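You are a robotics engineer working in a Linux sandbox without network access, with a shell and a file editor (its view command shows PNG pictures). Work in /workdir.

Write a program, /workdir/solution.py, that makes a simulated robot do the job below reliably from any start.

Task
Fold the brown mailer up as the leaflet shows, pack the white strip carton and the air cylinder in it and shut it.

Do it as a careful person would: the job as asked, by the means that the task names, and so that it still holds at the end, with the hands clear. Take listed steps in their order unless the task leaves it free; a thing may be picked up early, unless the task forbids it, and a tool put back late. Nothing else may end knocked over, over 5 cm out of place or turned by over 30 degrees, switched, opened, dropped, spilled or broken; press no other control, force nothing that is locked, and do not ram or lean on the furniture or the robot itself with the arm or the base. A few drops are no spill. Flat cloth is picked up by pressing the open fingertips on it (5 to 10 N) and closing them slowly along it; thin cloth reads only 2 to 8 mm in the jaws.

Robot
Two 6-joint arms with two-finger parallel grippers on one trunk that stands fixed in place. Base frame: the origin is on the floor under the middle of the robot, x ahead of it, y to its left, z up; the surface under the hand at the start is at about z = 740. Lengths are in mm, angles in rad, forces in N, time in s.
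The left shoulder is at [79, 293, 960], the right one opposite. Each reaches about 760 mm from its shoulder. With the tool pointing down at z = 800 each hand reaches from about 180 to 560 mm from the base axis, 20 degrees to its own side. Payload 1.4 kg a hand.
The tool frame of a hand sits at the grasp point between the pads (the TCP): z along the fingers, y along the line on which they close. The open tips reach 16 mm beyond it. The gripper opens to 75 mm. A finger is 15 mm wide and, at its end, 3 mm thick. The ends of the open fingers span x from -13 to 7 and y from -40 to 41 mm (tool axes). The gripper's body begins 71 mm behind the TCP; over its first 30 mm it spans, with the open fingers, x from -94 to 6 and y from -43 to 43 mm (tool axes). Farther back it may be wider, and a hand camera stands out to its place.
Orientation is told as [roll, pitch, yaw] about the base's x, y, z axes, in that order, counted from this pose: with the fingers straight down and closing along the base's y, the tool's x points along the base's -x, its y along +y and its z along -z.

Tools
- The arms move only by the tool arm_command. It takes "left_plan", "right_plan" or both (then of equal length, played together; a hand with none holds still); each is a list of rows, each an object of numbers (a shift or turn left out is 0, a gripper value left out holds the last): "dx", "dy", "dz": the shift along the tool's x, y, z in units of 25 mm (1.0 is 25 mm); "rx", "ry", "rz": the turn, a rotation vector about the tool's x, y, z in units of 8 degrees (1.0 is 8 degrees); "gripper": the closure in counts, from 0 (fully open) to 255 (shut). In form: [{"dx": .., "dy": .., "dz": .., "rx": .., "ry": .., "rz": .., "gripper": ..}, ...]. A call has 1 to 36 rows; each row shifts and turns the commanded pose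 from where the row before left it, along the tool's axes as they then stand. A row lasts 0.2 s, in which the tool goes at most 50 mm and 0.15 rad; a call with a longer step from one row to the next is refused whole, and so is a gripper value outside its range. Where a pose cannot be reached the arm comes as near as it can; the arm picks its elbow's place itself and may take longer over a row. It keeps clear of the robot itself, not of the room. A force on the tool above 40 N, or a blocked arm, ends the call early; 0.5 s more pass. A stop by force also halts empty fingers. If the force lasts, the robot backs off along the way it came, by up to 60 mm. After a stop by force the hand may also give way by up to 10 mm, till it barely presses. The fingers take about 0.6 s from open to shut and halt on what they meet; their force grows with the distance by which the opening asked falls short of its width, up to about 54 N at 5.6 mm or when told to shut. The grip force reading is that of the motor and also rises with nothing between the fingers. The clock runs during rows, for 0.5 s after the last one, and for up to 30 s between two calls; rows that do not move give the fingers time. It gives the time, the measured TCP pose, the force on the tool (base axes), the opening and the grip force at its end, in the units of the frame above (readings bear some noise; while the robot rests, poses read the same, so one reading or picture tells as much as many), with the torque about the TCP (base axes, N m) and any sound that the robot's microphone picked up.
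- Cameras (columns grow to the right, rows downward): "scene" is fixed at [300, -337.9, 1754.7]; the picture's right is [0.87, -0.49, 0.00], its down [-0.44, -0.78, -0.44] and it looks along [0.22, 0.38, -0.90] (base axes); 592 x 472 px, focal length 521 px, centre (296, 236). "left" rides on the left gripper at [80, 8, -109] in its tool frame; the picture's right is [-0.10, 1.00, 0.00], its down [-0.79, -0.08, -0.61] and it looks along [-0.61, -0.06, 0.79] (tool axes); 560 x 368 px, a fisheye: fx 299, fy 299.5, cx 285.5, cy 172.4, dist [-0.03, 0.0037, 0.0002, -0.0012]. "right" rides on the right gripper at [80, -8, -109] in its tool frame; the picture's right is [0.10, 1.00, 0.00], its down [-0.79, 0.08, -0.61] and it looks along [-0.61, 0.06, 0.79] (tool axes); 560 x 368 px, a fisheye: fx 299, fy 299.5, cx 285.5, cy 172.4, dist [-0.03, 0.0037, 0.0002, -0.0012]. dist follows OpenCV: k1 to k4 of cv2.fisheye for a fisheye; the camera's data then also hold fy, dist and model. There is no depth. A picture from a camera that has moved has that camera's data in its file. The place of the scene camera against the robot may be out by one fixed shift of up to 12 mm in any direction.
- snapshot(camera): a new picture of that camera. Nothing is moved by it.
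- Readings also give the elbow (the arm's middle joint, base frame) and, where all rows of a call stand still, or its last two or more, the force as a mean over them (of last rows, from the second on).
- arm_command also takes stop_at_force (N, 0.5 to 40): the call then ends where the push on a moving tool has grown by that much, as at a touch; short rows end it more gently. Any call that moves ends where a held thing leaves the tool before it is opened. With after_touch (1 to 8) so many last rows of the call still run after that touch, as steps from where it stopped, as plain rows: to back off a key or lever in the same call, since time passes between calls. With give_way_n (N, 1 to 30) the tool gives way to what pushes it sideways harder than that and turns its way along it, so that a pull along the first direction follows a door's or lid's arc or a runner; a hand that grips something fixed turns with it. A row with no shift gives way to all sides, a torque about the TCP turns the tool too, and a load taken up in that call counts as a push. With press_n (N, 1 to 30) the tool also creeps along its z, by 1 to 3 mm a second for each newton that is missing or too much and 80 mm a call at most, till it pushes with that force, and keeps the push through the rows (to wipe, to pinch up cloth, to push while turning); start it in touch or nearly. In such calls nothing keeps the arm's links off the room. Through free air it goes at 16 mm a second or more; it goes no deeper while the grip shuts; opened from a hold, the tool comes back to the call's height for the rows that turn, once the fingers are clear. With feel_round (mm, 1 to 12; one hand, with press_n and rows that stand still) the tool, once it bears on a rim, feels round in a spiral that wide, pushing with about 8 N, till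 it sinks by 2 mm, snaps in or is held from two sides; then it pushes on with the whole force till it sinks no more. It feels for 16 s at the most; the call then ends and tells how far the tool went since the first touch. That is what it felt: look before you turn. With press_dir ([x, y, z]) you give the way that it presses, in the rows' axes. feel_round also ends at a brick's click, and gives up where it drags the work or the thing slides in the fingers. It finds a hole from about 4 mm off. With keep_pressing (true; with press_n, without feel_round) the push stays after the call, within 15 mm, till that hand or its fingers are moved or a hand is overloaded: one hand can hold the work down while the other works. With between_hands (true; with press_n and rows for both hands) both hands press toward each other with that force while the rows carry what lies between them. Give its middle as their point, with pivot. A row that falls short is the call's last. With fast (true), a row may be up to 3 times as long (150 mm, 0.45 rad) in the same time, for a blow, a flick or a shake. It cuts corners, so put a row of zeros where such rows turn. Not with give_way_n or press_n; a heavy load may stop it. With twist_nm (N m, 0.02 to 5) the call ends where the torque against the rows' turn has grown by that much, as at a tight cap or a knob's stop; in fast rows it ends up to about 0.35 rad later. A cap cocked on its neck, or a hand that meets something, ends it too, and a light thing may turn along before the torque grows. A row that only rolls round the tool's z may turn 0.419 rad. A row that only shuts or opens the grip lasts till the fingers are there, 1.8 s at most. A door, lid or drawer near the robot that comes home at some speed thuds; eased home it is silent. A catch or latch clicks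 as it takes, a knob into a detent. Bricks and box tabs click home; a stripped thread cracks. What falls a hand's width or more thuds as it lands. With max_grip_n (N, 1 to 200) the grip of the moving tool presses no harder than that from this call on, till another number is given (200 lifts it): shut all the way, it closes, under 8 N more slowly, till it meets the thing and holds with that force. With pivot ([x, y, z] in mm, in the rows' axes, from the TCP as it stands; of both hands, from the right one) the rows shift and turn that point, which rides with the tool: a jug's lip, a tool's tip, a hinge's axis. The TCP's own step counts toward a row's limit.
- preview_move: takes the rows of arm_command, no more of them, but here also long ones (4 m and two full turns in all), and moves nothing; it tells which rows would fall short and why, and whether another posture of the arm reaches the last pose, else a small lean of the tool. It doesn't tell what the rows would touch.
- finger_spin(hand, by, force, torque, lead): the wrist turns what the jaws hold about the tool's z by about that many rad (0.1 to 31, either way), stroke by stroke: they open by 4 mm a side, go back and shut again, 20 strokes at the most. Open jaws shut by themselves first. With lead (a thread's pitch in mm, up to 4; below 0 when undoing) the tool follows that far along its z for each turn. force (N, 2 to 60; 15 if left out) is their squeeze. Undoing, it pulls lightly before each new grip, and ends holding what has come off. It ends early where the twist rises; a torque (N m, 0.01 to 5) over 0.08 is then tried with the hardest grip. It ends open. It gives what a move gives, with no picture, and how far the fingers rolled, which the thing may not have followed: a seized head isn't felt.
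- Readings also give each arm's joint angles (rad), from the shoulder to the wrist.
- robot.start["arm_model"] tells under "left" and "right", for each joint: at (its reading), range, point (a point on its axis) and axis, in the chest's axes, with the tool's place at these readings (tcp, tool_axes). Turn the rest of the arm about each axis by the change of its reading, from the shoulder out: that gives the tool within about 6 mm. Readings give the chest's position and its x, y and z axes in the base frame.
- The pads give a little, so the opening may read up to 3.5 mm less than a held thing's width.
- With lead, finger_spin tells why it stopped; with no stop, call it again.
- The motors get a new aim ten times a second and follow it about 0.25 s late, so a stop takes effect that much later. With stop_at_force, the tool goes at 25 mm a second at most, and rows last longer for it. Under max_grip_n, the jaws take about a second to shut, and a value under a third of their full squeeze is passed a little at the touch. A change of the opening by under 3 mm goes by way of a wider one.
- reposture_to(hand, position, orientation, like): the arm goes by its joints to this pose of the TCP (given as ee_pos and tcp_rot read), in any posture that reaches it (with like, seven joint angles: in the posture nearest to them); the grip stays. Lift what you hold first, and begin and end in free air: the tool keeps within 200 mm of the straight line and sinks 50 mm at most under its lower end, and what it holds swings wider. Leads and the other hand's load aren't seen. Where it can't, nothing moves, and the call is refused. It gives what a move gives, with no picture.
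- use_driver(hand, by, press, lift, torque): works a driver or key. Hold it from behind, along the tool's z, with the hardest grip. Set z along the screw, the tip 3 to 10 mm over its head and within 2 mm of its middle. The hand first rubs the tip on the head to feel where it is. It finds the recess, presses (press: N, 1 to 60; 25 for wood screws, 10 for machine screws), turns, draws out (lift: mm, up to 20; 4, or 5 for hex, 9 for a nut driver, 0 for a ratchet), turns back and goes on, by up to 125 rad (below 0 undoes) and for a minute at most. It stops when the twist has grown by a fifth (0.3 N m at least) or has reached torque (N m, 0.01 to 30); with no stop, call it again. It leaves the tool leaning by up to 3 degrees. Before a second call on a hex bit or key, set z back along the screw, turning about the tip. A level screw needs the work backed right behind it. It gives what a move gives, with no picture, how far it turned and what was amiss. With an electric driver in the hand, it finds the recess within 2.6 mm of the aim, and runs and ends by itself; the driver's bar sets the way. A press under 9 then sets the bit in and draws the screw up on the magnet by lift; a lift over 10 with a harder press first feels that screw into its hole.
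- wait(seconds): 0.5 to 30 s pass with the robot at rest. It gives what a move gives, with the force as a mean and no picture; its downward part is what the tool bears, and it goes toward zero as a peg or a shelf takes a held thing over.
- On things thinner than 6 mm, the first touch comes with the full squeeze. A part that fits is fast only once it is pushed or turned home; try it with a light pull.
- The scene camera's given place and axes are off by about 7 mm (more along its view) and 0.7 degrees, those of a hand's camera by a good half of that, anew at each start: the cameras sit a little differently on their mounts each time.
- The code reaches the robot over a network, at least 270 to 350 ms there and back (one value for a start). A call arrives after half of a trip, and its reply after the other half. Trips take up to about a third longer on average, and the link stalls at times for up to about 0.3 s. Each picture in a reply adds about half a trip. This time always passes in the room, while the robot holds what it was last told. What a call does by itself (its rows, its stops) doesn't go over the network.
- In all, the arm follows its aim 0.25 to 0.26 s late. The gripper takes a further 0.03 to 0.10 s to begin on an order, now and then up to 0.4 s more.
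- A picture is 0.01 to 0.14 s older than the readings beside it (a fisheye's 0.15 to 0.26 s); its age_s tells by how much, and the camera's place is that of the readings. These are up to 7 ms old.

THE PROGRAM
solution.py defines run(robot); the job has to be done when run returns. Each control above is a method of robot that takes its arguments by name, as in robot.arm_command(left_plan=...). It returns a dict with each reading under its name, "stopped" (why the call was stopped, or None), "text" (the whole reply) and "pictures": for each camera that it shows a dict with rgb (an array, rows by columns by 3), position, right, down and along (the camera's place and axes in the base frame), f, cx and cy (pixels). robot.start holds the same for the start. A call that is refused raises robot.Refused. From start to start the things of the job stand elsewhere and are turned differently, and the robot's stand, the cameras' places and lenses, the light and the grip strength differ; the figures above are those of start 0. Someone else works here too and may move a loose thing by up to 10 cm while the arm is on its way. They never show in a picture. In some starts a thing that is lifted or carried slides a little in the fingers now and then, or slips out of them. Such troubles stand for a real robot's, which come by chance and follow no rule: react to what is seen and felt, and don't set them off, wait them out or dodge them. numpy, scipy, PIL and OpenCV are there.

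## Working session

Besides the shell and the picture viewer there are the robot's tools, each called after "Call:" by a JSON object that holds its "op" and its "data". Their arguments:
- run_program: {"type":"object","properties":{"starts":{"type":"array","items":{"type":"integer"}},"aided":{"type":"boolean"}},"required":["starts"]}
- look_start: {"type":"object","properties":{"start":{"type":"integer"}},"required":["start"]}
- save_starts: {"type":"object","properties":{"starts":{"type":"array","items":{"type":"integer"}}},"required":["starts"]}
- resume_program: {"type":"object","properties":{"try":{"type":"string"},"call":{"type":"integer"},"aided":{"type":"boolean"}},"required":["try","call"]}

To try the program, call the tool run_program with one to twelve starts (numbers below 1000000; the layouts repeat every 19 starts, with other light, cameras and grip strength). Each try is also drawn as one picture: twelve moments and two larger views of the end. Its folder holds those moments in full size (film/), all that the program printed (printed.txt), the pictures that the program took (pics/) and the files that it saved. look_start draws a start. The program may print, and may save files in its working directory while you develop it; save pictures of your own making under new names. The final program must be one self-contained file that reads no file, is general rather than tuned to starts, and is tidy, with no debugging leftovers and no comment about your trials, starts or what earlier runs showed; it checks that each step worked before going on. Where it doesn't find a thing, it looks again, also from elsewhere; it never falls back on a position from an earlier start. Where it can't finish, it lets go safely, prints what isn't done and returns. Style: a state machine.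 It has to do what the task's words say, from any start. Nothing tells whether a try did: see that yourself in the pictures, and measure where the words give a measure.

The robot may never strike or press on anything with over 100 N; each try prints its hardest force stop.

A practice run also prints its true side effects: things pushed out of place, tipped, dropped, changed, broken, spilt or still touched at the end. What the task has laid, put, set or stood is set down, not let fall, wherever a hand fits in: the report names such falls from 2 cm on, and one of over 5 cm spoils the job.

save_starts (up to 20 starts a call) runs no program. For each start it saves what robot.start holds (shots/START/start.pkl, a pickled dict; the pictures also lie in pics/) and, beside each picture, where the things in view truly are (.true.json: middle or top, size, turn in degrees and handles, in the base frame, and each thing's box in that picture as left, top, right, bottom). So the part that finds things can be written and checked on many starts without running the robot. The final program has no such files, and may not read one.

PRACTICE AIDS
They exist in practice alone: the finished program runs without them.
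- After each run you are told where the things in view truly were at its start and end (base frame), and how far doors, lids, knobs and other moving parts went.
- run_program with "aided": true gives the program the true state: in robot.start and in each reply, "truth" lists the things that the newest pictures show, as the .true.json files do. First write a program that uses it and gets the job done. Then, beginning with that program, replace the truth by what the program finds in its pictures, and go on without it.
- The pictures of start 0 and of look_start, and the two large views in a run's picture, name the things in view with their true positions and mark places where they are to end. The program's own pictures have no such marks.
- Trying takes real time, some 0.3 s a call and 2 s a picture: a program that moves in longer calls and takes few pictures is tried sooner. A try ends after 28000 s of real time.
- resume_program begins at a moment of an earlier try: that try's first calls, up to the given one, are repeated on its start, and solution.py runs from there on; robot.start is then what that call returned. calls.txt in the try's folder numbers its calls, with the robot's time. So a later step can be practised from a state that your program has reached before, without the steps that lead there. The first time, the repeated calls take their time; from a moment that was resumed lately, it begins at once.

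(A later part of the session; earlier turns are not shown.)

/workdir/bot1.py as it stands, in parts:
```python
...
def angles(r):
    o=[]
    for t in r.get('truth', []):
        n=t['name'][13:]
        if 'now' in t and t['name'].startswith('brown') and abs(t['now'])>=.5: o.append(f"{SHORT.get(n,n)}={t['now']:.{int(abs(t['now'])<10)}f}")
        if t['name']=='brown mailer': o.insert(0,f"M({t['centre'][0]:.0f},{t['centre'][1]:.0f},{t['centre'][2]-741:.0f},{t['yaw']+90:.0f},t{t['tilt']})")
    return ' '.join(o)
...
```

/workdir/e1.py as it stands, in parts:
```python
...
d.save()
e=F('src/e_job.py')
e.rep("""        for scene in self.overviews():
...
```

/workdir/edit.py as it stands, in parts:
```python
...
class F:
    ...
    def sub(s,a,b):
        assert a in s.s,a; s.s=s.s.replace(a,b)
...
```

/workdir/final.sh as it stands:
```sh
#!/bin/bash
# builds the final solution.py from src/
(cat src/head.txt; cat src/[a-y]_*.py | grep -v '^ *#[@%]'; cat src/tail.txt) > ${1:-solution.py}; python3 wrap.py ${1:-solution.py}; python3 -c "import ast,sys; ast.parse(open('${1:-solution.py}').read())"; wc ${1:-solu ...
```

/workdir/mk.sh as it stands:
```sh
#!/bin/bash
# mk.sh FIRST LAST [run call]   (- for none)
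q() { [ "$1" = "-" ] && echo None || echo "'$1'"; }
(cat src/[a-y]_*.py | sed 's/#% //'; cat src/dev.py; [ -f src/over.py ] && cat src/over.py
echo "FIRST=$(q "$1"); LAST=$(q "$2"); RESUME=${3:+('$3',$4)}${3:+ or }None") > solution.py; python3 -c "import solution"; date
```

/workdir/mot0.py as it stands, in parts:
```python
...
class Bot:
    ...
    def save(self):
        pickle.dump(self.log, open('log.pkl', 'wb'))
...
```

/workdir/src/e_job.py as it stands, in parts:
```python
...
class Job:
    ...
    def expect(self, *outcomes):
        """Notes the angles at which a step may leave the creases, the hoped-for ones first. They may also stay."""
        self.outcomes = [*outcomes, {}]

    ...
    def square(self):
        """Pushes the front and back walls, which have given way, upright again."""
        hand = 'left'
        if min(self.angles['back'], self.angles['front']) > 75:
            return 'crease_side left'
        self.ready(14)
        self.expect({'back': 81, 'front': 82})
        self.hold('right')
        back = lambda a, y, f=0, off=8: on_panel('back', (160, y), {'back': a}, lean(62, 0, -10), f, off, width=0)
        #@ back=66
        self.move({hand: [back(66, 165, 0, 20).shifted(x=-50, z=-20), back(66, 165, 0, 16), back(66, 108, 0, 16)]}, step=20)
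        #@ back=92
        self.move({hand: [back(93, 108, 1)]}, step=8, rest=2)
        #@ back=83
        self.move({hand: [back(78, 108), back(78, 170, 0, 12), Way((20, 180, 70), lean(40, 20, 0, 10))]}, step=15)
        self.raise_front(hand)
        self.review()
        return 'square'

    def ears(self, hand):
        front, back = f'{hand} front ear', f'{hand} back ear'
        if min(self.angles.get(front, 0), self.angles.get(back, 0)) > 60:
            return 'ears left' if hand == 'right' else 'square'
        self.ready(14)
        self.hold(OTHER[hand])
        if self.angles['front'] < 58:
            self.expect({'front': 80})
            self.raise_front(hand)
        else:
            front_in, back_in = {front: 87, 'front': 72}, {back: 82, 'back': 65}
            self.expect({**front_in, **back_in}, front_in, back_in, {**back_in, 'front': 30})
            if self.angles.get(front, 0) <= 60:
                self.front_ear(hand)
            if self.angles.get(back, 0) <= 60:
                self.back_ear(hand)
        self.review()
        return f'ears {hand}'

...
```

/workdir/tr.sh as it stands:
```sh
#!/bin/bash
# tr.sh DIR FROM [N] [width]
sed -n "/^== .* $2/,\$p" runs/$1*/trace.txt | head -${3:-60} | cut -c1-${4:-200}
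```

```bash
cd /workdir && grep -E "^==|TROUBLE" runs/069_start203/trace.txt | cut -c1-100 | tail -22; ./tr.sh 069_start203 "ears left" 30 200 | cut -c1-260 | head -40
```

```text
== 82 crease_front t=179 14:25:19
== 95 back_wall t=207 14:26:15
== 100 back_wall t=228 14:26:49
== 100 front_wall t=228 14:26:49
== 110 front_wall t=266 14:27:40
== 110 turn_back t=266 14:27:40
== 116 turn_back t=279 14:28:05
== 122 turn_back t=294 14:28:32
== 122 ears right t=294 14:28:32
== 137 ears right t=339 14:29:31
== 147 ears right t=362 14:30:03
== 158 ears right t=393 14:30:46
== 158 ears left t=393 14:30:46
== 168 ears left t=415 14:31:16
== 178 ears left t=437 14:31:45
== 188 ears left t=458 14:32:15
== 198 ears left t=480 14:32:40
== 208 ears left t=502 14:33:03
== 218 ears left t=524 14:33:26
== 228 ears left t=546 14:33:47
== 238 ears left t=567 14:34:11
== 248 ears left t=589 14:34:32
== 158 ears left t=393 14:30:46
159 anchor:6 left(-0.6,0.2,-1.4) t=395.9
160 anchor:6 right(0.0,0.3,-0.9) t=397.0
161 hold:3 r(-14,-7,17)d(-3,-1,-0)F(-3,-2,-0)w0 M(369,8,0.2) B=65 F=56 lid=7
162 hold:4 r(-14,-7,3)d(-4,-7,-5)F(-1,-1,16)w0
163 raise_fro:6 l(-111,70,40)d(2,0,2)F(-2,1,1)w0
164 raise_fro:8 l(-84,70,46)d(0,-1,4)F(-3,1,2)w0 F=74
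165 raise_fro:12 l(-63,70,48)d(4,-1,3)F(-1,-0,0)w0 F=92
166 raise_fro:14 l(-78,90,95)d(-2,1,-2)F(-2,-0,-3)w0 F=65
167 rise:7 l(-45,200,130)d(-1,1,-0)F(-2,-1,-1)w0 r(-45,-200,130)d(-2,0,-2)F(1,0,-0)w0 M(370,8,0.0)
168 see:3 #29 scene
   see 0.72 19684 M(374,9,0.3) err(-2.6,-0.3,0.1)
   see 0.87 19921 M(378,10,0.5) err(1.5,-0.3,0.2)
   see 0.90 19934 M(376,10,0.3) err(-0.5,-0.2,0.1) F=66/?
== 168 ears left t=415 14:31:16
169 anchor:6 left(-0.5,0.2,-0.4) t=417.6
170 anchor:6 right(-1.3,-0.0,-2.0) t=418.6
171 hold:3 r(-14,-7,17)d(-3,1,0)F(-3,-2,1)w0 M(370,8,0.3) B=65 F=65 lid=7
172 hold:4 r(-14,-7,3)d(-4,-7,-4)F(1,2,16)w0
173 raise_fro:6 l(-111,70,40)d(2,-1,2)F(-0,0,1)w0
174 raise_fro:8 l(-84,70,46)d(5,-1,1)F(-3,1,-0)w0 F=82
175 raise_fro:12 l(-63,70,48)d(0,-0,-1)F(-2,0,-1)w0 F=92
176 raise_fro:14 l(-78,90,95)d(-1,1,-2)F(-1,0,-1)w0 F=65
177 rise:7 l(-45,200,130)d(-0,-1,0)F(-2,-1,-1)w0 r(-45,-200,130)d(-1,-0,-2)F(1,1,-1)w0 M(370,9,0.0)
178 see:3 #30 scene
   see 0.70 19668 M(374,10,0.3) err(-2.4,-1.2,0.0)
   see 0.86 19908 M(378,10,0.4) err(1.6,-1.1,0.2)
   see 0.90 19924 M(377,10,0.3) err(-0.1,-1.2,0.1) F=66/?
== 178 ears left t=437 14:31:45
179 anchor:6 left(-0.6,-0.4,-0.3) t=439.2
```

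```bash
cd /workdir && sed -i 's/d\.rep(/d.sub(/; s/e\.rep(/e.sub(/' e1.py && cat >> e1.py <<'E'
e=F('src/e_job.py')
e.sub("if min(self.angles['back'], self.angles['front']) > 75:","if min(self.angles['back'], self.angles['front']) > (75 if self.visits['square'] < 4 else 58):")
e.sub("self.expect({'back': 81, 'front': 82})","self.expect({'back': 81, 'front': 82}, {'back': 81, 'front': 67})")
e.sub("self.expect({'front': 80})","self.expect({'front': 66}, {'front': 80})")
e.save()
E
python3 e1.py && ./mk.sh - - && cp -r src old/src_070 && ./final.sh && wc solution.py && python3 -c "import ast;ast.parse(open('solution.py').read())" && grep -n "robot\.\(compare\|gauge\)\|#%\|#@\|truth" solution.py; sed -n 1,40p solution.py
```

```text
  2046  13179 106116 solution.py
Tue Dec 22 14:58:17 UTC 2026
  2046  13179 106116 solution.py
"""Folds a roll-end mailer from its flat blank, packs a carton and an air cylinder in it and shuts it.

The job is a state machine (see STATES and Job.work). A state does one step, looks at the mailer and is entered again;
it passes on to the next state only once what is seen, felt or heard shows that its step has worked.

The arms are soft and their readings are off, so they and the cameras are first calibrated on views of the flat blank.
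Card springs back, so each crease is bent past its goal and held there for a while. Lengths are in mm, forces in N, and
angles in degrees unless they belong to joints or rotation vectors.
"""
import collections
import contextlib
import functools
import itertools
import math
import re

import cv2
import numpy as np
from scipy import ndimage
from scipy.optimize import least_squares

HANDS = ('left', 'right')
OTHER = {'left': 'right', 'right': 'left'}
SIGN = {'left': 1, 'right': -1}
TABLE = 740.0


class Trouble(Exception):
    """A step did not work."""


class Blocked(Trouble):
    """The robot took an arm for blocked and let up."""


class Slip(Trouble):
    """A carried thing left the jaws."""


# ---------------------------------------------------------------- geometry
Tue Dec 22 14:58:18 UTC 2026
```

Call:
{"op": "run_program", "data": {"starts": [224,240,241,242,243,244,245,246,247,248,249,250], "aided": false}}

```text
start 224: the program ran to its end; ended at 1902 s after 815 calls; force stops 2, the hardest at 40 N; side effects: none; picture: runs/070_start224/film.png
truly, at the start (base frame, mm): brown mailer middle [398.0, 80.0, 741.0], turned -59.0 degrees; white strip carton middle [493.0, -311.0, 750.0], turned 63.0 degrees; brown mailer inside top [401.0, 82.0, 743.0], turned -59.0 degrees; air cylinder middle [455.0, 320.0, 749.0], turned 66.0 degrees; brown mailer right front ear middle [387.0, -74.0, 741.0], turned to -0.0 degrees (shut 90.0, open 0.0); brown mailer front wall middle [321.0, 33.0, 741.0], turned to 0.0 degrees (shut 90.0, open 0.0); leaflet middle [295.0, 611.0, 873.0], turned 180.0 degrees; brown mailer right outer wall middle [468.0, -36.0, 741.0], turned to -0.0 degrees (shut 90.0, open 0.0); brown mailer right wall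 top middle [486.0, -66.0, 741.0], turned to 0.0 degrees (shut 90.0, open 0.0); brown mailer right inner wall middle [503.0, -95.0, 741.0], turned to 0.0 degrees (shut 90.0, open 0.0); brown mailer left front ear middle [256.0, 142.0, 741.0], turned to -0.0 degrees (shut 90.0, open 0.0); brown mailer right back ear middle [539.0, 18.0, 741.0], turned to 0.0 degrees (shut 90.0, open 0.0); brown mailer back wall middle [475.0, 127.0, 741.0], turned to -0.0 degrees (shut 90.0, open 0.0); brown mailer left outer wall middle [328.0, 195.0, 741.0], turned to -0.0 degrees (shut 90.0, open 0.0); brown mailer left inner wall middle [292.0, 254.0, 741.0], turned to 0.0 degrees (shut 90.0, open 0.0); brown mailer left wall top middle [310.0, 225.0, 741.0], turned to 0.0 degrees (shut 90.0, open 0.0)
truly, at the end (base frame, mm): brown mailer middle [379.0, 16.0, 741.0], turned -95.0 degrees; white strip carton middle [402.0, 19.0, 753.0], turned 90.0 degrees; brown mailer inside top [383.0, 16.0, 743.0], turned -95.0 degrees; air cylinder middle [360.0, 51.0, 752.0], turned 92.0 degrees; leaflet middle [295.0, 611.0, 873.0], turned 180.0 degrees; green plug gauge middle [482.0, -528.0, 782.0], turned -90.0 degrees; brown mailer left lid wing middle [416.0, 118.0, 857.0], turned to 56.5 degrees (shut 90.0, open 0.0); red plug gauge middle [482.0, -458.0, 782.0], turned -90.0 degrees; yellow oil bottle middle [512.0, -602.0, 790.0], turned -90.0 degrees; brown mailer left wall top middle [389.0, 116.0, 804.0], turned to 93.6 degrees (shut 90.0, open 0.0); brown mailer left front ear middle [353.0, 119.0, 774.0], turned to 89.5 degrees (shut 90.0, open 0.0); brown mailer left outer wall middle [389.0, 120.0, 773.0], turned to 89.6 degrees (shut 90.0, open 0.0); brown mailer left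 inner wall middle [388.0, 112.0, 773.0], turned to 85.8 degrees (shut 90.0, open 0.0); brown mailer tuck flap middle [386.0, 16.0, 909.0], turned to 93.2 degrees (shut 90.0, open 0.0)
truly, parts that move: brown mailer right front ear turns from 90 (shut) to 0 (open) degrees: -0 at the start, -7.4 to 145 on the way, 89.5 at the end; brown mailer front wall turns from 90 (shut) to 0 (open) degrees: 0 at the start, -0.1 to 138.4 on the way, 85 at the end; brown mailer right outer wall turns from 90 (shut) to 0 (open) degrees: -0 at the start, -0 to 90.4 on the way, 89.7 at the end; brown mailer right wall top turns from 90 (shut) to 0 (open) degrees: 0 at the start, 0 to 80.4 on the way, 78.1 at the end; brown mailer right inner wall turns from 90 (shut) to 0 (open) degrees: 0 at the start, 0 to 136.6 on the way, 101.1 at the end; brown mailer left front ear turns from 90 (shut) to 0 (open) degrees: -0 at the start, -7.4 to 147.1 on the way, 89.5 at the end; brown mailer right back ear turns from 90 (shut) to 0 (open) degrees: 0 at the start, -8.1 to 137.6 on the way, 89.5 at the end; brown mailer back wall turns from 90 (shut) to 0 (open) degrees: -0 at the start, -0 to 138.8 on the way, 91.1 at the end
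wing right: a move was cut short (stopped in row 6 (left hand): the force on the tool passed its limit at 40 N (the readings are from after the stop); the commanded pose is now the measured one)
wing right: a move was cut short (stopped in row 7 (left hand): the force on the tool passed its limit at 40 N (the readings are from after the stop); the commanded pose is now the measured one)
tuck: the flap was missed
tuck: the wings do not go in
tuck: the flap was missed
tuck: the flap was missed
tuck: the flap was missed
tuck: the flap was missed
tuck: the flap was missed
tuck: the flap was missed
tuck: the flap was missed
tuck: the flap was missed
Not done: tuck, shut

start 240: the program ran to its end; ended at 959 s after 412 calls; force stops 0; side effects: none; picture: runs/070_start240/film.png
truly, at the start (base frame, mm): brown mailer middle [295.0, -13.0, 741.0], turned -88.0 degrees; white strip carton middle [498.0, -335.0, 750.0], turned -36.0 degrees; brown mailer inside top [299.0, -12.0, 743.0], turned -88.0 degrees; air cylinder middle [407.0, 323.0, 749.0], turned 85.0 degrees; leaflet middle [245.0, 611.0, 873.0], turned 180.0 degrees; brown mailer right outer wall middle [299.0, -148.0, 741.0], turned to -0.0 degrees (shut 90.0, open 0.0); brown mailer right wall top middle [300.0, -182.0, 741.0], turned to 0.0 degrees (shut 90.0, open 0.0); brown mailer right back ear middle [388.0, -136.0, 741.0], turned to 0.0 degrees (shut 90.0, open 0.0); brown mailer right front ear middle [210.0, -141.0, 741.0], turned to -0.0 degrees (shut 90.0, open 0.0); brown mailer right inner wall middle [301.0, -217.0, 741.0], turned to 0.0 degrees (shut 90.0, open 0.0); brown mailer back wall middle [385.0, -10.0, 741.0], turned to -0.0 degrees (shut 90.0, open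 0.0); brown mailer front wall middle [204.0, -15.0, 741.0], turned to 0.0 degrees (shut 90.0, open 0.0); brown mailer right lid wing middle [478.0, -122.0, 741.0], turned to 0.0 degrees (shut 90.0, open 0.0); brown mailer lid middle [474.0, -7.0, 741.0], turned to -0.0 degrees (shut 90.0, open 0.0); brown mailer left outer wall middle [290.0, 122.0, 741.0], turned to -0.0 degrees (shut 90.0, open 0.0); brown mailer left back ear middle [380.0, 116.0, 741.0], turned to 0.0 degrees (shut 90.0, open 0.0)
truly, at the end (base frame, mm): brown mailer middle [406.0, 25.0, 741.0], turned -91.0 degrees; leaflet middle [245.0, 611.0, 873.0], turned 180.0 degrees; green plug gauge middle [432.0, -528.0, 782.0], turned -90.0 degrees; red plug gauge middle [432.0, -458.0, 782.0], turned -90.0 degrees; yellow oil bottle middle [462.0, -602.0, 790.0], turned -90.0 degrees; brown mailer left wall top middle [407.0, 125.0, 805.0], turned to 77.9 degrees (shut 90.0, open 0.0); brown mailer left front ear middle [371.0, 126.0, 775.0], turned to 89.5 degrees (shut 90.0, open 0.0); brown mailer left outer wall middle [407.0, 129.0, 773.0], turned to 89.6 degrees (shut 90.0, open 0.0); brown mailer left inner wall middle [407.0, 121.0, 775.0], turned to 101.3 degrees (shut 90.0, open 0.0)
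truly, parts that move: brown mailer right outer wall turns from 90 (shut) to 0 (open) degrees: -0 at the start, -0 to 90.5 on the way, 89.6 at the end; brown mailer right wall top turns from 90 (shut) to 0 (open) degrees: 0 at the start, -0.2 to 80.5 on the way, 78.5 at the end; brown mailer right back ear turns from 90 (shut) to 0 (open) degrees: 0 at the start, -8.2 to 134.6 on the way, 89.5 at the end; brown mailer right front ear turns from 90 (shut) to 0 (open) degrees: -0 at the start, -8.5 to 90.2 on the way, 89.6 at the end; brown mailer right inner wall turns from 90 (shut) to 0 (open) degrees: 0 at the start, -0.1 to 135.1 on the way, 100.7 at the end; brown mailer back wall turns from 90 (shut) to 0 (open) degrees: -0 at the start, -0 to 138.8 on the way, 87.6 at the end; brown mailer front wall turns from 90 (shut) to 0 (open) degrees: 0 at the start, 0 to 138.9 on the way, 83.4 at the end; brown mailer right lid wing turns from 90 (shut) to 0 (open) degrees: 0 at the start, 0 to 148 on the way, 89.1 at the end
The mailer is packed and shut.

start 241: the program ran to its end; ended at 1104 s after 472 calls; force stops 0; side effects: none; picture: runs/070_start241/film.png
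truly, at the start (base frame, mm): brown mailer middle [237.0, -3.0, 741.0], turned -84.0 degrees; white strip carton middle [483.0, -280.0, 750.0], turned -22.0 degrees; brown mailer inside top [241.0, -2.0, 743.0], turned -84.0 degrees; air cylinder middle [222.0, 322.0, 749.0], turned -94.0 degrees; brown mailer right back ear middle [339.0, -119.0, 741.0], turned to 0.0 degrees (shut 90.0, open 0.0); brown mailer right outer wall middle [251.0, -137.0, 741.0], turned to -0.0 degrees (shut 90.0, open 0.0); brown mailer back wall middle [327.0, 7.0, 741.0], turned to -0.0 degrees (shut 90.0, open 0.0); brown mailer right wall top middle [255.0, -172.0, 741.0], turned to 0.0 degrees (shut 90.0, open 0.0); brown mailer right lid wing middle [428.0, -98.0, 741.0], turned to 0.0 degrees (shut 90.0, open 0.0); brown mailer right inner wall middle [259.0, -206.0, 741.0], turned to 0.0 degrees (shut 90.0, open 0.0); brown mailer lid middle [415.0, 16.0, 741.0], turned to -0.0 degrees (shut 90.0, open 0.0); brown mailer right front ear middle [162.0, -138.0, 741.0], turned to -0.0 degrees (shut 90.0, open 0.0); brown mailer left back ear middle [312.0, 132.0, 741.0], turned to 0.0 degrees (shut 90.0, open 0.0); brown mailer front wall middle [147.0, -13.0, 741.0], turned to 0.0 degrees (shut 90.0, open 0.0); brown mailer left outer wall middle [222.0, 131.0, 741.0], turned to -0.0 degrees (shut 90.0, open 0.0); brown mailer left wall top middle [218.0, 166.0, 741.0], turned to 0.0 degrees (shut 90.0, open 0.0)
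truly, at the end (base frame, mm): brown mailer middle [381.0, 6.0, 741.0], turned -91.0 degrees; green plug gauge middle [382.0, -528.0, 782.0], turned -90.0 degrees; red plug gauge middle [382.0, -458.0, 782.0], turned -90.0 degrees; leaflet middle [195.0, 611.0, 873.0], turned 180.0 degrees; yellow oil bottle middle [412.0, -602.0, 790.0], turned -90.0 degrees; brown mailer left wall top middle [384.0, 106.0, 805.0], turned to 78.6 degrees (shut 90.0, open 0.0); brown mailer left front ear middle [347.0, 107.0, 774.0], turned to 89.5 degrees (shut 90.0, open 0.0); brown mailer left outer wall middle [384.0, 109.0, 773.0], turned to 89.6 degrees (shut 90.0, open 0.0); brown mailer left inner wall middle [384.0, 102.0, 775.0], turned to 100.7 degrees (shut 90.0, open 0.0)
truly, parts that move: brown mailer right back ear turns from 90 (shut) to 0 (open) degrees: 0 at the start, -8.1 to 134.5 on the way, 89.5 at the end; brown mailer right outer wall turns from 90 (shut) to 0 (open) degrees: -0 at the start, -0 to 90.4 on the way, 89.6 at the end; brown mailer back wall turns from 90 (shut) to 0 (open) degrees: -0 at the start, -0 to 138.8 on the way, 85.8 at the end; brown mailer right wall top turns from 90 (shut) to 0 (open) degrees: 0 at the start, -0.2 to 80.3 on the way, 78.6 at the end; brown mailer right lid wing turns from 90 (shut) to 0 (open) degrees: 0 at the start, 0 to 142 on the way, 89.1 at the end; brown mailer right inner wall turns from 90 (shut) to 0 (open) degrees: 0 at the start, 0 to 135 on the way, 100.7 at the end; brown mailer lid turns from 90 (shut) to 0 (open) degrees: -0 at the start, -0 to 96.5 on the way, 96 at the end; brown mailer right front ear turns from 90 (shut) to 0 (open) degrees: -0 at the start, -8.8 to 144.2 on the way, 89.5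 at the end
roll_side left: the tabs did not click
The mailer is packed and shut.

start 242: the program ran to its end; ended at 1078 s after 437 calls; force stops 0; side effects: none; picture: runs/070_start242/film.png
truly, at the start (base frame, mm): brown mailer middle [404.0, 7.0, 741.0], turned -117.0 degrees; white strip carton middle [688.0, -392.0, 750.0], turned 51.0 degrees; brown mailer inside top [408.0, 6.0, 743.0], turned -117.0 degrees; air cylinder middle [419.0, 340.0, 749.0], turned -118.0 degrees; brown mailer front wall middle [324.0, 49.0, 741.0], turned to 0.0 degrees (shut 90.0, open 0.0); brown mailer left front ear middle [383.0, 160.0, 741.0], turned to -0.0 degrees (shut 90.0, open 0.0); brown mailer left outer wall middle [466.0, 127.0, 741.0], turned to -0.0 degrees (shut 90.0, open 0.0); red plug gauge middle [532.0, -508.0, 782.0], turned -90.0 degrees; brown mailer left wall top middle [482.0, 158.0, 741.0], turned to 0.0 degrees (shut 90.0, open 0.0); green plug gauge middle [532.0, -578.0, 782.0], turned -90.0 degrees; brown mailer right front ear middle [267.0, -64.0, 741.0], turned to -0.0 degrees (shut 90.0, open 0.0); brown mailer left inner wall middle [498.0, 189.0, 741.0], turned to 0.0 degrees (shut 90.0, open 0.0); brown mailer back wall middle [485.0, -34.0, 741.0], turned to -0.0 degrees (shut 90.0, open 0.0); brown mailer right outer wall middle [342.0, -113.0, 741.0], turned to -0.0 degrees (shut 90.0, open 0.0); brown mailer left back ear middle [541.0, 79.0, 741.0], turned to 0.0 degrees (shut 90.0, open 0.0); brown mailer right wall top middle [326.0, -144.0, 741.0], turned to 0.0 degrees (shut 90.0, open 0.0)
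truly, at the end (base frame, mm): brown mailer middle [407.0, 12.0, 741.0], turned -90.0 degrees; leaflet middle [345.0, 561.0, 873.0], turned 180.0 degrees; brown mailer left wall top middle [407.0, 113.0, 805.0], turned to 78.0 degrees (shut 90.0, open 0.0); green plug gauge middle [532.0, -578.0, 782.0], turned -90.0 degrees; red plug gauge middle [532.0, -508.0, 782.0], turned -90.0 degrees; brown mailer left front ear middle [370.0, 112.0, 775.0], turned to 89.5 degrees (shut 90.0, open 0.0); brown mailer left outer wall middle [407.0, 116.0, 773.0], turned to 89.6 degrees (shut 90.0, open 0.0); brown mailer left inner wall middle [407.0, 109.0, 775.0], turned to 101.2 degrees (shut 90.0, open 0.0); yellow oil bottle middle [562.0, -652.0, 790.0], turned -90.0 degrees
truly, parts that move: brown mailer front wall turns from 90 (shut) to 0 (open) degrees: 0 at the start, 0 to 137.9 on the way, 83.4 at the end; brown mailer left front ear turns from 90 (shut) to 0 (open) degrees: -0 at the start, -6.3 to 147.6 on the way, 89.5 at the end; brown mailer left outer wall turns from 90 (shut) to 0 (open) degrees: -0 at the start, -0.7 to 90.4 on the way, 89.6 at the end; brown mailer left wall top turns from 90 (shut) to 0 (open) degrees: 0 at the start, 0 to 80.2 on the way, 78 at the end; brown mailer right front ear turns from 90 (shut) to 0 (open) degrees: -0 at the start, -6.3 to 144.2 on the way, 89.6 at the end; brown mailer left inner wall turns from 90 (shut) to 0 (open) degrees: 0 at the start, -0.1 to 126.9 on the way, 101.2 at the end; brown mailer back wall turns from 90 (shut) to 0 (open) degrees: -0 at the start, -0 to 138 on the way, 88.1 at the end; brown mailer right outer wall turns from 90 (shut) to 0 (open) degrees: -0 at the start, -0 to 90.4 on the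 way, 89.6 at the end
The mailer is packed and shut.

start 243: the program ran to its end; ended at 979 s after 404 calls; force stops 0; side effects: none; picture: runs/070_start243/film.png
truly, at the start (base frame, mm): brown mailer middle [398.0, 80.0, 741.0], turned -59.0 degrees; white strip carton middle [493.0, -311.0, 750.0], turned 63.0 degrees; brown mailer inside top [401.0, 82.0, 743.0], turned -59.0 degrees; air cylinder middle [455.0, 320.0, 749.0], turned 66.0 degrees; leaflet middle [295.0, 611.0, 873.0], turned 180.0 degrees; brown mailer right front ear middle [387.0, -74.0, 741.0], turned to -0.0 degrees (shut 90.0, open 0.0); brown mailer front wall middle [321.0, 33.0, 741.0], turned to 0.0 degrees (shut 90.0, open 0.0); brown mailer right outer wall middle [468.0, -36.0, 741.0], turned to -0.0 degrees (shut 90.0, open 0.0); brown mailer right wall top middle [486.0, -66.0, 741.0], turned to 0.0 degrees (shut 90.0, open 0.0); brown mailer right inner wall middle [503.0, -95.0, 741.0], turned to 0.0 degrees (shut 90.0, open 0.0); brown mailer left front ear middle [256.0, 142.0, 741.0], turned to -0.0 degrees (shut 90.0, open 0.0); brown mailer right back ear middle [539.0, 18.0, 741.0], turned to 0.0 degrees (shut 90.0, open 0.0); brown mailer left inner wall middle [292.0, 254.0, 741.0], turned to 0.0 degrees (shut 90.0, open 0.0); brown mailer back wall middle [475.0, 127.0, 741.0], turned to -0.0 degrees (shut 90.0, open 0.0); brown mailer left wall top middle [310.0, 225.0, 741.0], turned to 0.0 degrees (shut 90.0, open 0.0); brown mailer left outer wall middle [328.0, 195.0, 741.0], turned to -0.0 degrees (shut 90.0, open 0.0)
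truly, at the end (base frame, mm): brown mailer middle [397.0, 14.0, 741.0], turned -91.0 degrees; leaflet middle [295.0, 611.0, 873.0], turned 180.0 degrees; green plug gauge middle [482.0, -528.0, 782.0], turned -90.0 degrees; red plug gauge middle [482.0, -458.0, 782.0], turned -90.0 degrees; brown mailer left wall top middle [398.0, 114.0, 805.0], turned to 75.3 degrees (shut 90.0, open 0.0); yellow oil bottle middle [512.0, -602.0, 790.0], turned -90.0 degrees; brown mailer left front ear middle [362.0, 114.0, 775.0], turned to 89.5 degrees (shut 90.0, open 0.0); brown mailer left outer wall middle [398.0, 117.0, 773.0], turned to 89.7 degrees (shut 90.0, open 0.0); brown mailer left inner wall middle [398.0, 110.0, 775.0], turned to 103.9 degrees (shut 90.0, open 0.0)
truly, parts that move: brown mailer right front ear turns from 90 (shut) to 0 (open) degrees: -0 at the start, -7.4 to 146.5 on the way, 89.8 at the end; brown mailer front wall turns from 90 (shut) to 0 (open) degrees: 0 at the start, 0 to 138.4 on the way, 83.3 at the end; brown mailer right outer wall turns from 90 (shut) to 0 (open) degrees: -0 at the start, -0 to 90.4 on the way, 89.6 at the end; brown mailer right wall top turns from 90 (shut) to 0 (open) degrees: 0 at the start, 0 to 80.7 on the way, 79 at the end; brown mailer right inner wall turns from 90 (shut) to 0 (open) degrees: 0 at the start, -0.1 to 137 on the way, 100.2 at the end; brown mailer left front ear turns from 90 (shut) to 0 (open) degrees: -0 at the start, -7.4 to 148.2 on the way, 89.5 at the end; brown mailer right back ear turns from 90 (shut) to 0 (open) degrees: 0 at the start, -9.4 to 136.4 on the way, 89.5 at the end; brown mailer left inner wall turns from 90 (shut) to 0 (open) degrees: 0 at the start, 0 to 133.2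 on the way, 103.9 at the end
The mailer is packed and shut.

start 244: the program ran to its end; ended at 976 s after 412 calls; force stops 0; side effects: none; picture: runs/070_start244/film.png
truly, at the start (base frame, mm): brown mailer middle [349.0, -28.0, 741.0], turned -73.0 degrees; white strip carton middle [549.0, -312.0, 750.0], turned -122.0 degrees; brown mailer inside top [353.0, -26.0, 743.0], turned -73.0 degrees; air cylinder middle [518.0, 346.0, 749.0], turned -21.0 degrees; leaflet middle [295.0, 561.0, 873.0], turned 180.0 degrees; red plug gauge middle [482.0, -508.0, 782.0], turned -90.0 degrees; green plug gauge middle [482.0, -578.0, 782.0], turned -90.0 degrees; yellow oil bottle middle [512.0, -652.0, 790.0], turned -90.0 degrees; brown mailer right inner wall middle [409.0, -223.0, 741.0], turned to 0.0 degrees (shut 90.0, open 0.0); brown mailer right wall top middle [399.0, -190.0, 741.0], turned to 0.0 degrees (shut 90.0, open 0.0); brown mailer left inner wall middle [289.0, 168.0, 741.0], turned to 0.0 degrees (shut 90.0, open 0.0); brown mailer right front ear middle [301.0, -174.0, 741.0], turned to -0.0 degrees (shut 90.0, open 0.0); tabbed strip middle [512.0, 841.0, 770.0], turned -90.0 degrees; tabbed strip middle [545.0, 841.0, 770.0], turned -90.0 degrees; brown mailer right outer wall middle [388.0, -157.0, 741.0], turned to -0.0 degrees (shut 90.0, open 0.0); brown mailer left wall top middle [299.0, 135.0, 741.0], turned to 0.0 degrees (shut 90.0, open 0.0)
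truly, at the end (base frame, mm): brown mailer middle [396.0, 13.0, 741.0], turned -91.0 degrees; leaflet middle [295.0, 561.0, 873.0], turned 180.0 degrees; red plug gauge middle [482.0, -508.0, 782.0], turned -90.0 degrees; green plug gauge middle [482.0, -578.0, 782.0], turned -90.0 degrees; brown mailer left wall top middle [397.0, 114.0, 805.0], turned to 78.0 degrees (shut 90.0, open 0.0); brown mailer left front ear middle [361.0, 114.0, 774.0], turned to 89.5 degrees (shut 90.0, open 0.0); brown mailer left outer wall middle [397.0, 117.0, 773.0], turned to 89.6 degrees (shut 90.0, open 0.0); yellow oil bottle middle [512.0, -652.0, 790.0], turned -90.0 degrees; brown mailer left lid wing middle [403.0, 106.0, 779.0], turned to 89.1 degrees (shut 90.0, open 0.0)
truly, parts that move: brown mailer right inner wall turns from 90 (shut) to 0 (open) degrees: 0 at the start, 0 to 136 on the way, 100.6 at the end; brown mailer right wall top turns from 90 (shut) to 0 (open) degrees: 0 at the start, -0.1 to 80.4 on the way, 78.6 at the end; brown mailer left inner wall turns from 90 (shut) to 0 (open) degrees: 0 at the start, 0 to 132.3 on the way, 101.2 at the end; brown mailer right front ear turns from 90 (shut) to 0 (open) degrees: -0 at the start, -9.8 to 146.7 on the way, 89.5 at the end; brown mailer right outer wall turns from 90 (shut) to 0 (open) degrees: -0 at the start, -0 to 90.4 on the way, 89.6 at the end; brown mailer left wall top turns from 90 (shut) to 0 (open) degrees: 0 at the start, 0 to 79.9 on the way, 78 at the end; brown mailer left back ear turns from 90 (shut) to 0 (open) degrees: 0 at the start, -9.1 to 150.8 on the way, 89.5 at the end; brown mailer left lid wing turns from 90 (shut) to 0 (open) degrees: 0 at the start, 0 to 144.2 on the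 way, 89.1 at the end
The mailer is packed and shut.

start 245: the program ran to its end; ended at 984 s after 401 calls; force stops 0; side effects: none; picture: runs/070_start245/film.png
truly, at the start (base frame, mm): brown mailer middle [298.0, -78.0, 741.0], turned -55.0 degrees; white strip carton middle [450.0, -396.0, 750.0], turned 138.0 degrees; brown mailer inside top [302.0, -76.0, 743.0], turned -55.0 degrees; air cylinder middle [353.0, 300.0, 749.0], turned 133.0 degrees; brown mailer left outer wall middle [222.0, 33.0, 741.0], turned to -0.0 degrees (shut 90.0, open 0.0); brown mailer left back ear middle [300.0, 76.0, 741.0], turned to 0.0 degrees (shut 90.0, open 0.0); brown mailer left wall top middle [202.0, 62.0, 741.0], turned to 0.0 degrees (shut 90.0, open 0.0); brown mailer left inner wall middle [182.0, 90.0, 741.0], turned to 0.0 degrees (shut 90.0, open 0.0); brown mailer back wall middle [373.0, -26.0, 741.0], turned to -0.0 degrees (shut 90.0, open 0.0); brown mailer left front ear middle [153.0, -25.0, 741.0], turned to -0.0 degrees (shut 90.0, open 0.0); brown mailer left lid wing middle [381.0, 119.0, 741.0], turned to 0.0 degrees (shut 90.0, open 0.0); brown mailer front wall middle [224.0, -129.0, 741.0], turned to 0.0 degrees (shut 90.0, open 0.0); brown mailer right front ear middle [297.0, -233.0, 741.0], turned to -0.0 degrees (shut 90.0, open 0.0); brown mailer lid middle [446.0, 24.0, 741.0], turned to -0.0 degrees (shut 90.0, open 0.0); brown mailer right outer wall middle [375.0, -189.0, 741.0], turned to -0.0 degrees (shut 90.0, open 0.0); brown mailer right wall top middle [395.0, -218.0, 741.0], turned to 0.0 degrees (shut 90.0, open 0.0)
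truly, at the end (base frame, mm): brown mailer middle [396.0, 21.0, 741.0], turned -89.0 degrees; leaflet middle [245.0, 561.0, 873.0], turned 180.0 degrees; red plug gauge middle [432.0, -508.0, 782.0], turned -90.0 degrees; green plug gauge middle [432.0, -578.0, 782.0], turned -90.0 degrees; yellow oil bottle middle [462.0, -652.0, 790.0], turned -90.0 degrees; brown mailer left wall top middle [395.0, 122.0, 805.0], turned to 77.9 degrees (shut 90.0, open 0.0); brown mailer left front ear middle [358.0, 121.0, 775.0], turned to 89.5 degrees (shut 90.0, open 0.0); brown mailer left outer wall middle [395.0, 125.0, 773.0], turned to 89.6 degrees (shut 90.0, open 0.0); brown mailer left inner wall middle [395.0, 118.0, 775.0], turned to 101.3 degrees (shut 90.0, open 0.0)
truly, parts that move: brown mailer left outer wall turns from 90 (shut) to 0 (open) degrees: -0 at the start, -0 to 90.6 on the way, 89.6 at the end; brown mailer left back ear turns from 90 (shut) to 0 (open) degrees: 0 at the start, -8.4 to 148.1 on the way, 89.5 at the end; brown mailer left wall top turns from 90 (shut) to 0 (open) degrees: 0 at the start, -0.1 to 79.9 on the way, 77.9 at the end; brown mailer left inner wall turns from 90 (shut) to 0 (open) degrees: 0 at the start, -0.2 to 131.9 on the way, 101.3 at the end; brown mailer back wall turns from 90 (shut) to 0 (open) degrees: -0 at the start, -0 to 138.9 on the way, 87.8 at the end; brown mailer left front ear turns from 90 (shut) to 0 (open) degrees: -0 at the start, -7.5 to 152.4 on the way, 89.5 at the end; brown mailer left lid wing turns from 90 (shut) to 0 (open) degrees: 0 at the start, 0 to 148.8 on the way, 89.1 at the end; brown mailer front wall turns from 90 (shut) to 0 (open) degrees: 0 at the start, 0 to 138.5 on the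 way, 83.4 at the end
The mailer is packed and shut.

start 246: the program ran to its end; ended at 1041 s after 432 calls; force stops 1, the hardest at 40 N; side effects: none; picture: runs/070_start246/film.png
truly, at the start (base frame, mm): brown mailer middle [398.0, 30.0, 742.0], turned -109.0 degrees; white strip carton middle [615.0, -351.0, 750.0], turned -3.0 degrees; brown mailer inside top [402.0, 29.0, 743.0], turned -109.0 degrees; air cylinder middle [395.0, 284.0, 751.0], turned 98.0 degrees; brown mailer left front ear middle [356.0, 179.0, 741.0], turned to -0.0 degrees (shut 90.0, open 0.0); brown mailer left outer wall middle [443.0, 157.0, 741.0], turned to -0.0 degrees (shut 90.0, open 0.0); brown mailer left wall top middle [455.0, 190.0, 741.0], turned to 0.0 degrees (shut 90.0, open 0.0); brown mailer left inner wall middle [466.0, 222.0, 741.0], turned to 0.0 degrees (shut 90.0, open 0.0); brown mailer front wall middle [313.0, 60.0, 741.0], turned to 0.0 degrees (shut 90.0, open 0.0); red plug gauge middle [532.0, -508.0, 782.0], turned -90.0 degrees; green plug gauge middle [532.0, -578.0, 782.0], turned -90.0 degrees; brown mailer left back ear middle [524.0, 119.0, 742.0], turned to 0.0 degrees (shut 90.0, open 0.0); brown mailer back wall middle [484.0, 0.0, 742.0], turned to -0.0 degrees (shut 90.0, open 0.0); yellow oil bottle middle [562.0, -652.0, 790.0], turned -90.0 degrees; brown mailer right front ear middle [272.0, -59.0, 741.0], turned to 0.0 degrees (shut 90.0, open 0.0); brown mailer left lid wing middle [607.0, 79.0, 741.0], turned to 0.0 degrees (shut 90.0, open 0.0)
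truly, at the end (base frame, mm): brown mailer middle [411.0, 20.0, 741.0], turned -89.0 degrees; leaflet middle [345.0, 561.0, 873.0], turned 180.0 degrees; brown mailer left wall top middle [409.0, 120.0, 805.0], turned to 77.6 degrees (shut 90.0, open 0.0); red plug gauge middle [532.0, -508.0, 782.0], turned -90.0 degrees; green plug gauge middle [532.0, -578.0, 782.0], turned -90.0 degrees; brown mailer left front ear middle [372.0, 119.0, 774.0], turned to 89.5 degrees (shut 90.0, open 0.0); brown mailer left outer wall middle [408.0, 123.0, 773.0], turned to 89.6 degrees (shut 90.0, open 0.0); brown mailer left inner wall middle [409.0, 116.0, 775.0], turned to 101.6 degrees (shut 90.0, open 0.0)
truly, parts that move: brown mailer left front ear turns from 90 (shut) to 0 (open) degrees: -0 at the start, -6.1 to 147.4 on the way, 89.5 at the end; brown mailer left outer wall turns from 90 (shut) to 0 (open) degrees: -0 at the start, -0.7 to 90.6 on the way, 89.6 at the end; brown mailer left wall top turns from 90 (shut) to 0 (open) degrees: 0 at the start, 0 to 79.1 on the way, 77.6 at the end; brown mailer left inner wall turns from 90 (shut) to 0 (open) degrees: 0 at the start, 0 to 132.1 on the way, 101.6 at the end; brown mailer front wall turns from 90 (shut) to 0 (open) degrees: 0 at the start, 0 to 137.8 on the way, 83.4 at the end; brown mailer left back ear turns from 90 (shut) to 0 (open) degrees: 0 at the start, -8.9 to 150 on the way, 89.5 at the end; brown mailer back wall turns from 90 (shut) to 0 (open) degrees: -0 at the start, -0 to 139.2 on the way, 86.8 at the end; brown mailer right front ear turns from 90 (shut) to 0 (open) degrees: 0 at the start, -6.1 to 144.2 on the way, 89.5 at the end
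turn_blank: a move was cut short (stopped in row 13 (left hand): the force on the tool passed its limit at 40 N (the readings are from after the stop); the commanded pose is now the measured one)
The mailer is packed and shut.

start 247: the program ran to its end; ended at 1016 s after 431 calls; force stops 0; side effects: none; picture: runs/070_start247/film.png
truly, at the start (base frame, mm): brown mailer middle [430.0, 6.0, 741.0], turned -116.0 degrees; white strip carton middle [627.0, -292.0, 750.0], turned -51.0 degrees; brown mailer inside top [433.0, 5.0, 743.0], turned -116.0 degrees; air cylinder middle [553.0, 355.0, 749.0], turned -72.0 degrees; leaflet middle [345.0, 662.0, 873.0], turned -180.0 degrees; green plug gauge middle [532.0, -478.0, 782.0], turned -90.0 degrees; red plug gauge middle [532.0, -408.0, 782.0], turned -90.0 degrees; yellow oil bottle middle [562.0, -552.0, 790.0], turned -90.0 degrees; brown mailer right inner wall middle [339.0, -176.0, 741.0], turned to 0.0 degrees (shut 90.0, open 0.0); brown mailer right wall top middle [354.0, -146.0, 741.0], turned to 0.0 degrees (shut 90.0, open 0.0); brown mailer right back ear middle [454.0, -146.0, 741.0], turned to 0.0 degrees (shut 90.0, open 0.0); brown mailer left front ear middle [406.0, 159.0, 741.0], turned to -0.0 degrees (shut 90.0, open 0.0); brown mailer right lid wing middle [540.0, -177.0, 741.0], turned to 0.0 degrees (shut 90.0, open 0.0)
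truly, at the end (base frame, mm): brown mailer middle [404.0, 15.0, 741.0], turned -90.0 degrees; leaflet middle [345.0, 662.0, 873.0], turned -180.0 degrees; green plug gauge middle [532.0, -478.0, 782.0], turned -90.0 degrees; brown mailer left wall top middle [403.0, 115.0, 805.0], turned to 77.8 degrees (shut 90.0, open 0.0); brown mailer left front ear middle [367.0, 115.0, 775.0], turned to 89.5 degrees (shut 90.0, open 0.0); red plug gauge middle [532.0, -408.0, 782.0], turned -90.0 degrees; brown mailer left outer wall middle [403.0, 118.0, 773.0], turned to 89.6 degrees (shut 90.0, open 0.0); yellow oil bottle middle [562.0, -552.0, 790.0], turned -90.0 degrees; brown mailer left lid wing middle [409.0, 107.0, 779.0], turned to 89.1 degrees (shut 90.0, open 0.0)
truly, parts that move: brown mailer right inner wall turns from 90 (shut) to 0 (open) degrees: 0 at the start, -0.1 to 135.5 on the way, 100.6 at the end; brown mailer right wall top turns from 90 (shut) to 0 (open) degrees: 0 at the start, -0.1 to 80.6 on the way, 78.6 at the end; brown mailer right back ear turns from 90 (shut) to 0 (open) degrees: 0 at the start, -7.9 to 134.5 on the way, 89.5 at the end; brown mailer left front ear turns from 90 (shut) to 0 (open) degrees: -0 at the start, -4.8 to 149.3 on the way, 89.5 at the end; brown mailer right lid wing turns from 90 (shut) to 0 (open) degrees: 0 at the start, 0 to 143.4 on the way, 89.1 at the end; brown mailer left outer wall turns from 90 (shut) to 0 (open) degrees: -0 at the start, -0.8 to 90.8 on the way, 89.6 at the end; brown mailer left wall top turns from 90 (shut) to 0 (open) degrees: 0 at the start, 0 to 79.9 on the way, 77.8 at the end; brown mailer left back ear turns from 90 (shut) to 0 (open) degrees: 0 at the start, -7.9 to 143.4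 on the way, 89.5 at the end
The mailer is packed and shut.

start 248: the program ran to its end; ended at 1020 s after 428 calls; force stops 0; side effects: none; picture: runs/070_start248/film.png
truly, at the start (base frame, mm): brown mailer middle [396.0, -80.0, 741.0], turned -123.0 degrees; white strip carton middle [562.0, -358.0, 750.0], turned 16.0 degrees; brown mailer inside top [399.0, -82.0, 743.0], turned -123.0 degrees; air cylinder middle [551.0, 249.0, 749.0], turned 42.0 degrees; leaflet middle [345.0, 561.0, 873.0], turned 180.0 degrees; green plug gauge middle [532.0, -578.0, 782.0], turned -90.0 degrees; red plug gauge middle [532.0, -508.0, 782.0], turned -90.0 degrees; yellow oil bottle middle [562.0, -652.0, 790.0], turned -90.0 degrees; brown mailer right inner wall middle [285.0, -251.0, 741.0], turned to 0.0 degrees (shut 90.0, open 0.0); brown mailer right wall top middle [304.0, -223.0, 741.0], turned to 0.0 degrees (shut 90.0, open 0.0); brown mailer right back ear middle [402.0, -234.0, 741.0], turned to 0.0 degrees (shut 90.0, open 0.0); brown mailer right lid wing middle [484.0, -275.0, 741.0], turned to 0.0 degrees (shut 90.0, open 0.0); brown mailer left front ear middle [389.0, 74.0, 741.0], turned to -0.0 degrees (shut 90.0, open 0.0); brown mailer right outer wall middle [323.0, -193.0, 741.0], turned to -0.0 degrees (shut 90.0, open 0.0)
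truly, at the end (base frame, mm): brown mailer middle [381.0, 24.0, 741.0], turned -88.0 degrees; leaflet middle [345.0, 561.0, 873.0], turned 180.0 degrees; brown mailer left wall top middle [377.0, 124.0, 805.0], turned to 77.4 degrees (shut 90.0, open 0.0); brown mailer left front ear middle [341.0, 123.0, 775.0], turned to 89.6 degrees (shut 90.0, open 0.0); brown mailer left outer wall middle [377.0, 128.0, 773.0], turned to 89.7 degrees (shut 90.0, open 0.0); brown mailer left inner wall middle [377.0, 121.0, 775.0], turned to 101.8 degrees (shut 90.0, open 0.0); red plug gauge middle [532.0, -508.0, 782.0], turned -90.0 degrees; green plug gauge middle [532.0, -578.0, 782.0], turned -90.0 degrees
truly, parts that move: brown mailer right inner wall turns from 90 (shut) to 0 (open) degrees: 0 at the start, -0.4 to 134.8 on the way, 100.2 at the end; brown mailer right wall top turns from 90 (shut) to 0 (open) degrees: 0 at the start, -0.1 to 81 on the way, 79 at the end; brown mailer right back ear turns from 90 (shut) to 0 (open) degrees: 0 at the start, -7.7 to 135.2 on the way, 89.5 at the end; brown mailer right lid wing turns from 90 (shut) to 0 (open) degrees: 0 at the start, 0 to 142.9 on the way, 89.1 at the end; brown mailer left front ear turns from 90 (shut) to 0 (open) degrees: -0 at the start, -7.6 to 149.7 on the way, 89.6 at the end; brown mailer right outer wall turns from 90 (shut) to 0 (open) degrees: -0 at the start, -0 to 90.4 on the way, 89.6 at the end; brown mailer left outer wall turns from 90 (shut) to 0 (open) degrees: -0 at the start, -0.7 to 90.7 on the way, 89.7 at the end; brown mailer left wall top turns from 90 (shut) to 0 (open) degrees: 0 at the start, 0 to 80 on the way, 77.4 at the end
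The mailer is packed and shut.

start 249: the program ran to its end; ended at 1373 s after 649 calls; force stops 0; side effects: white strip carton was let fall 2 cm into its place; picture: runs/070_start249/film.png
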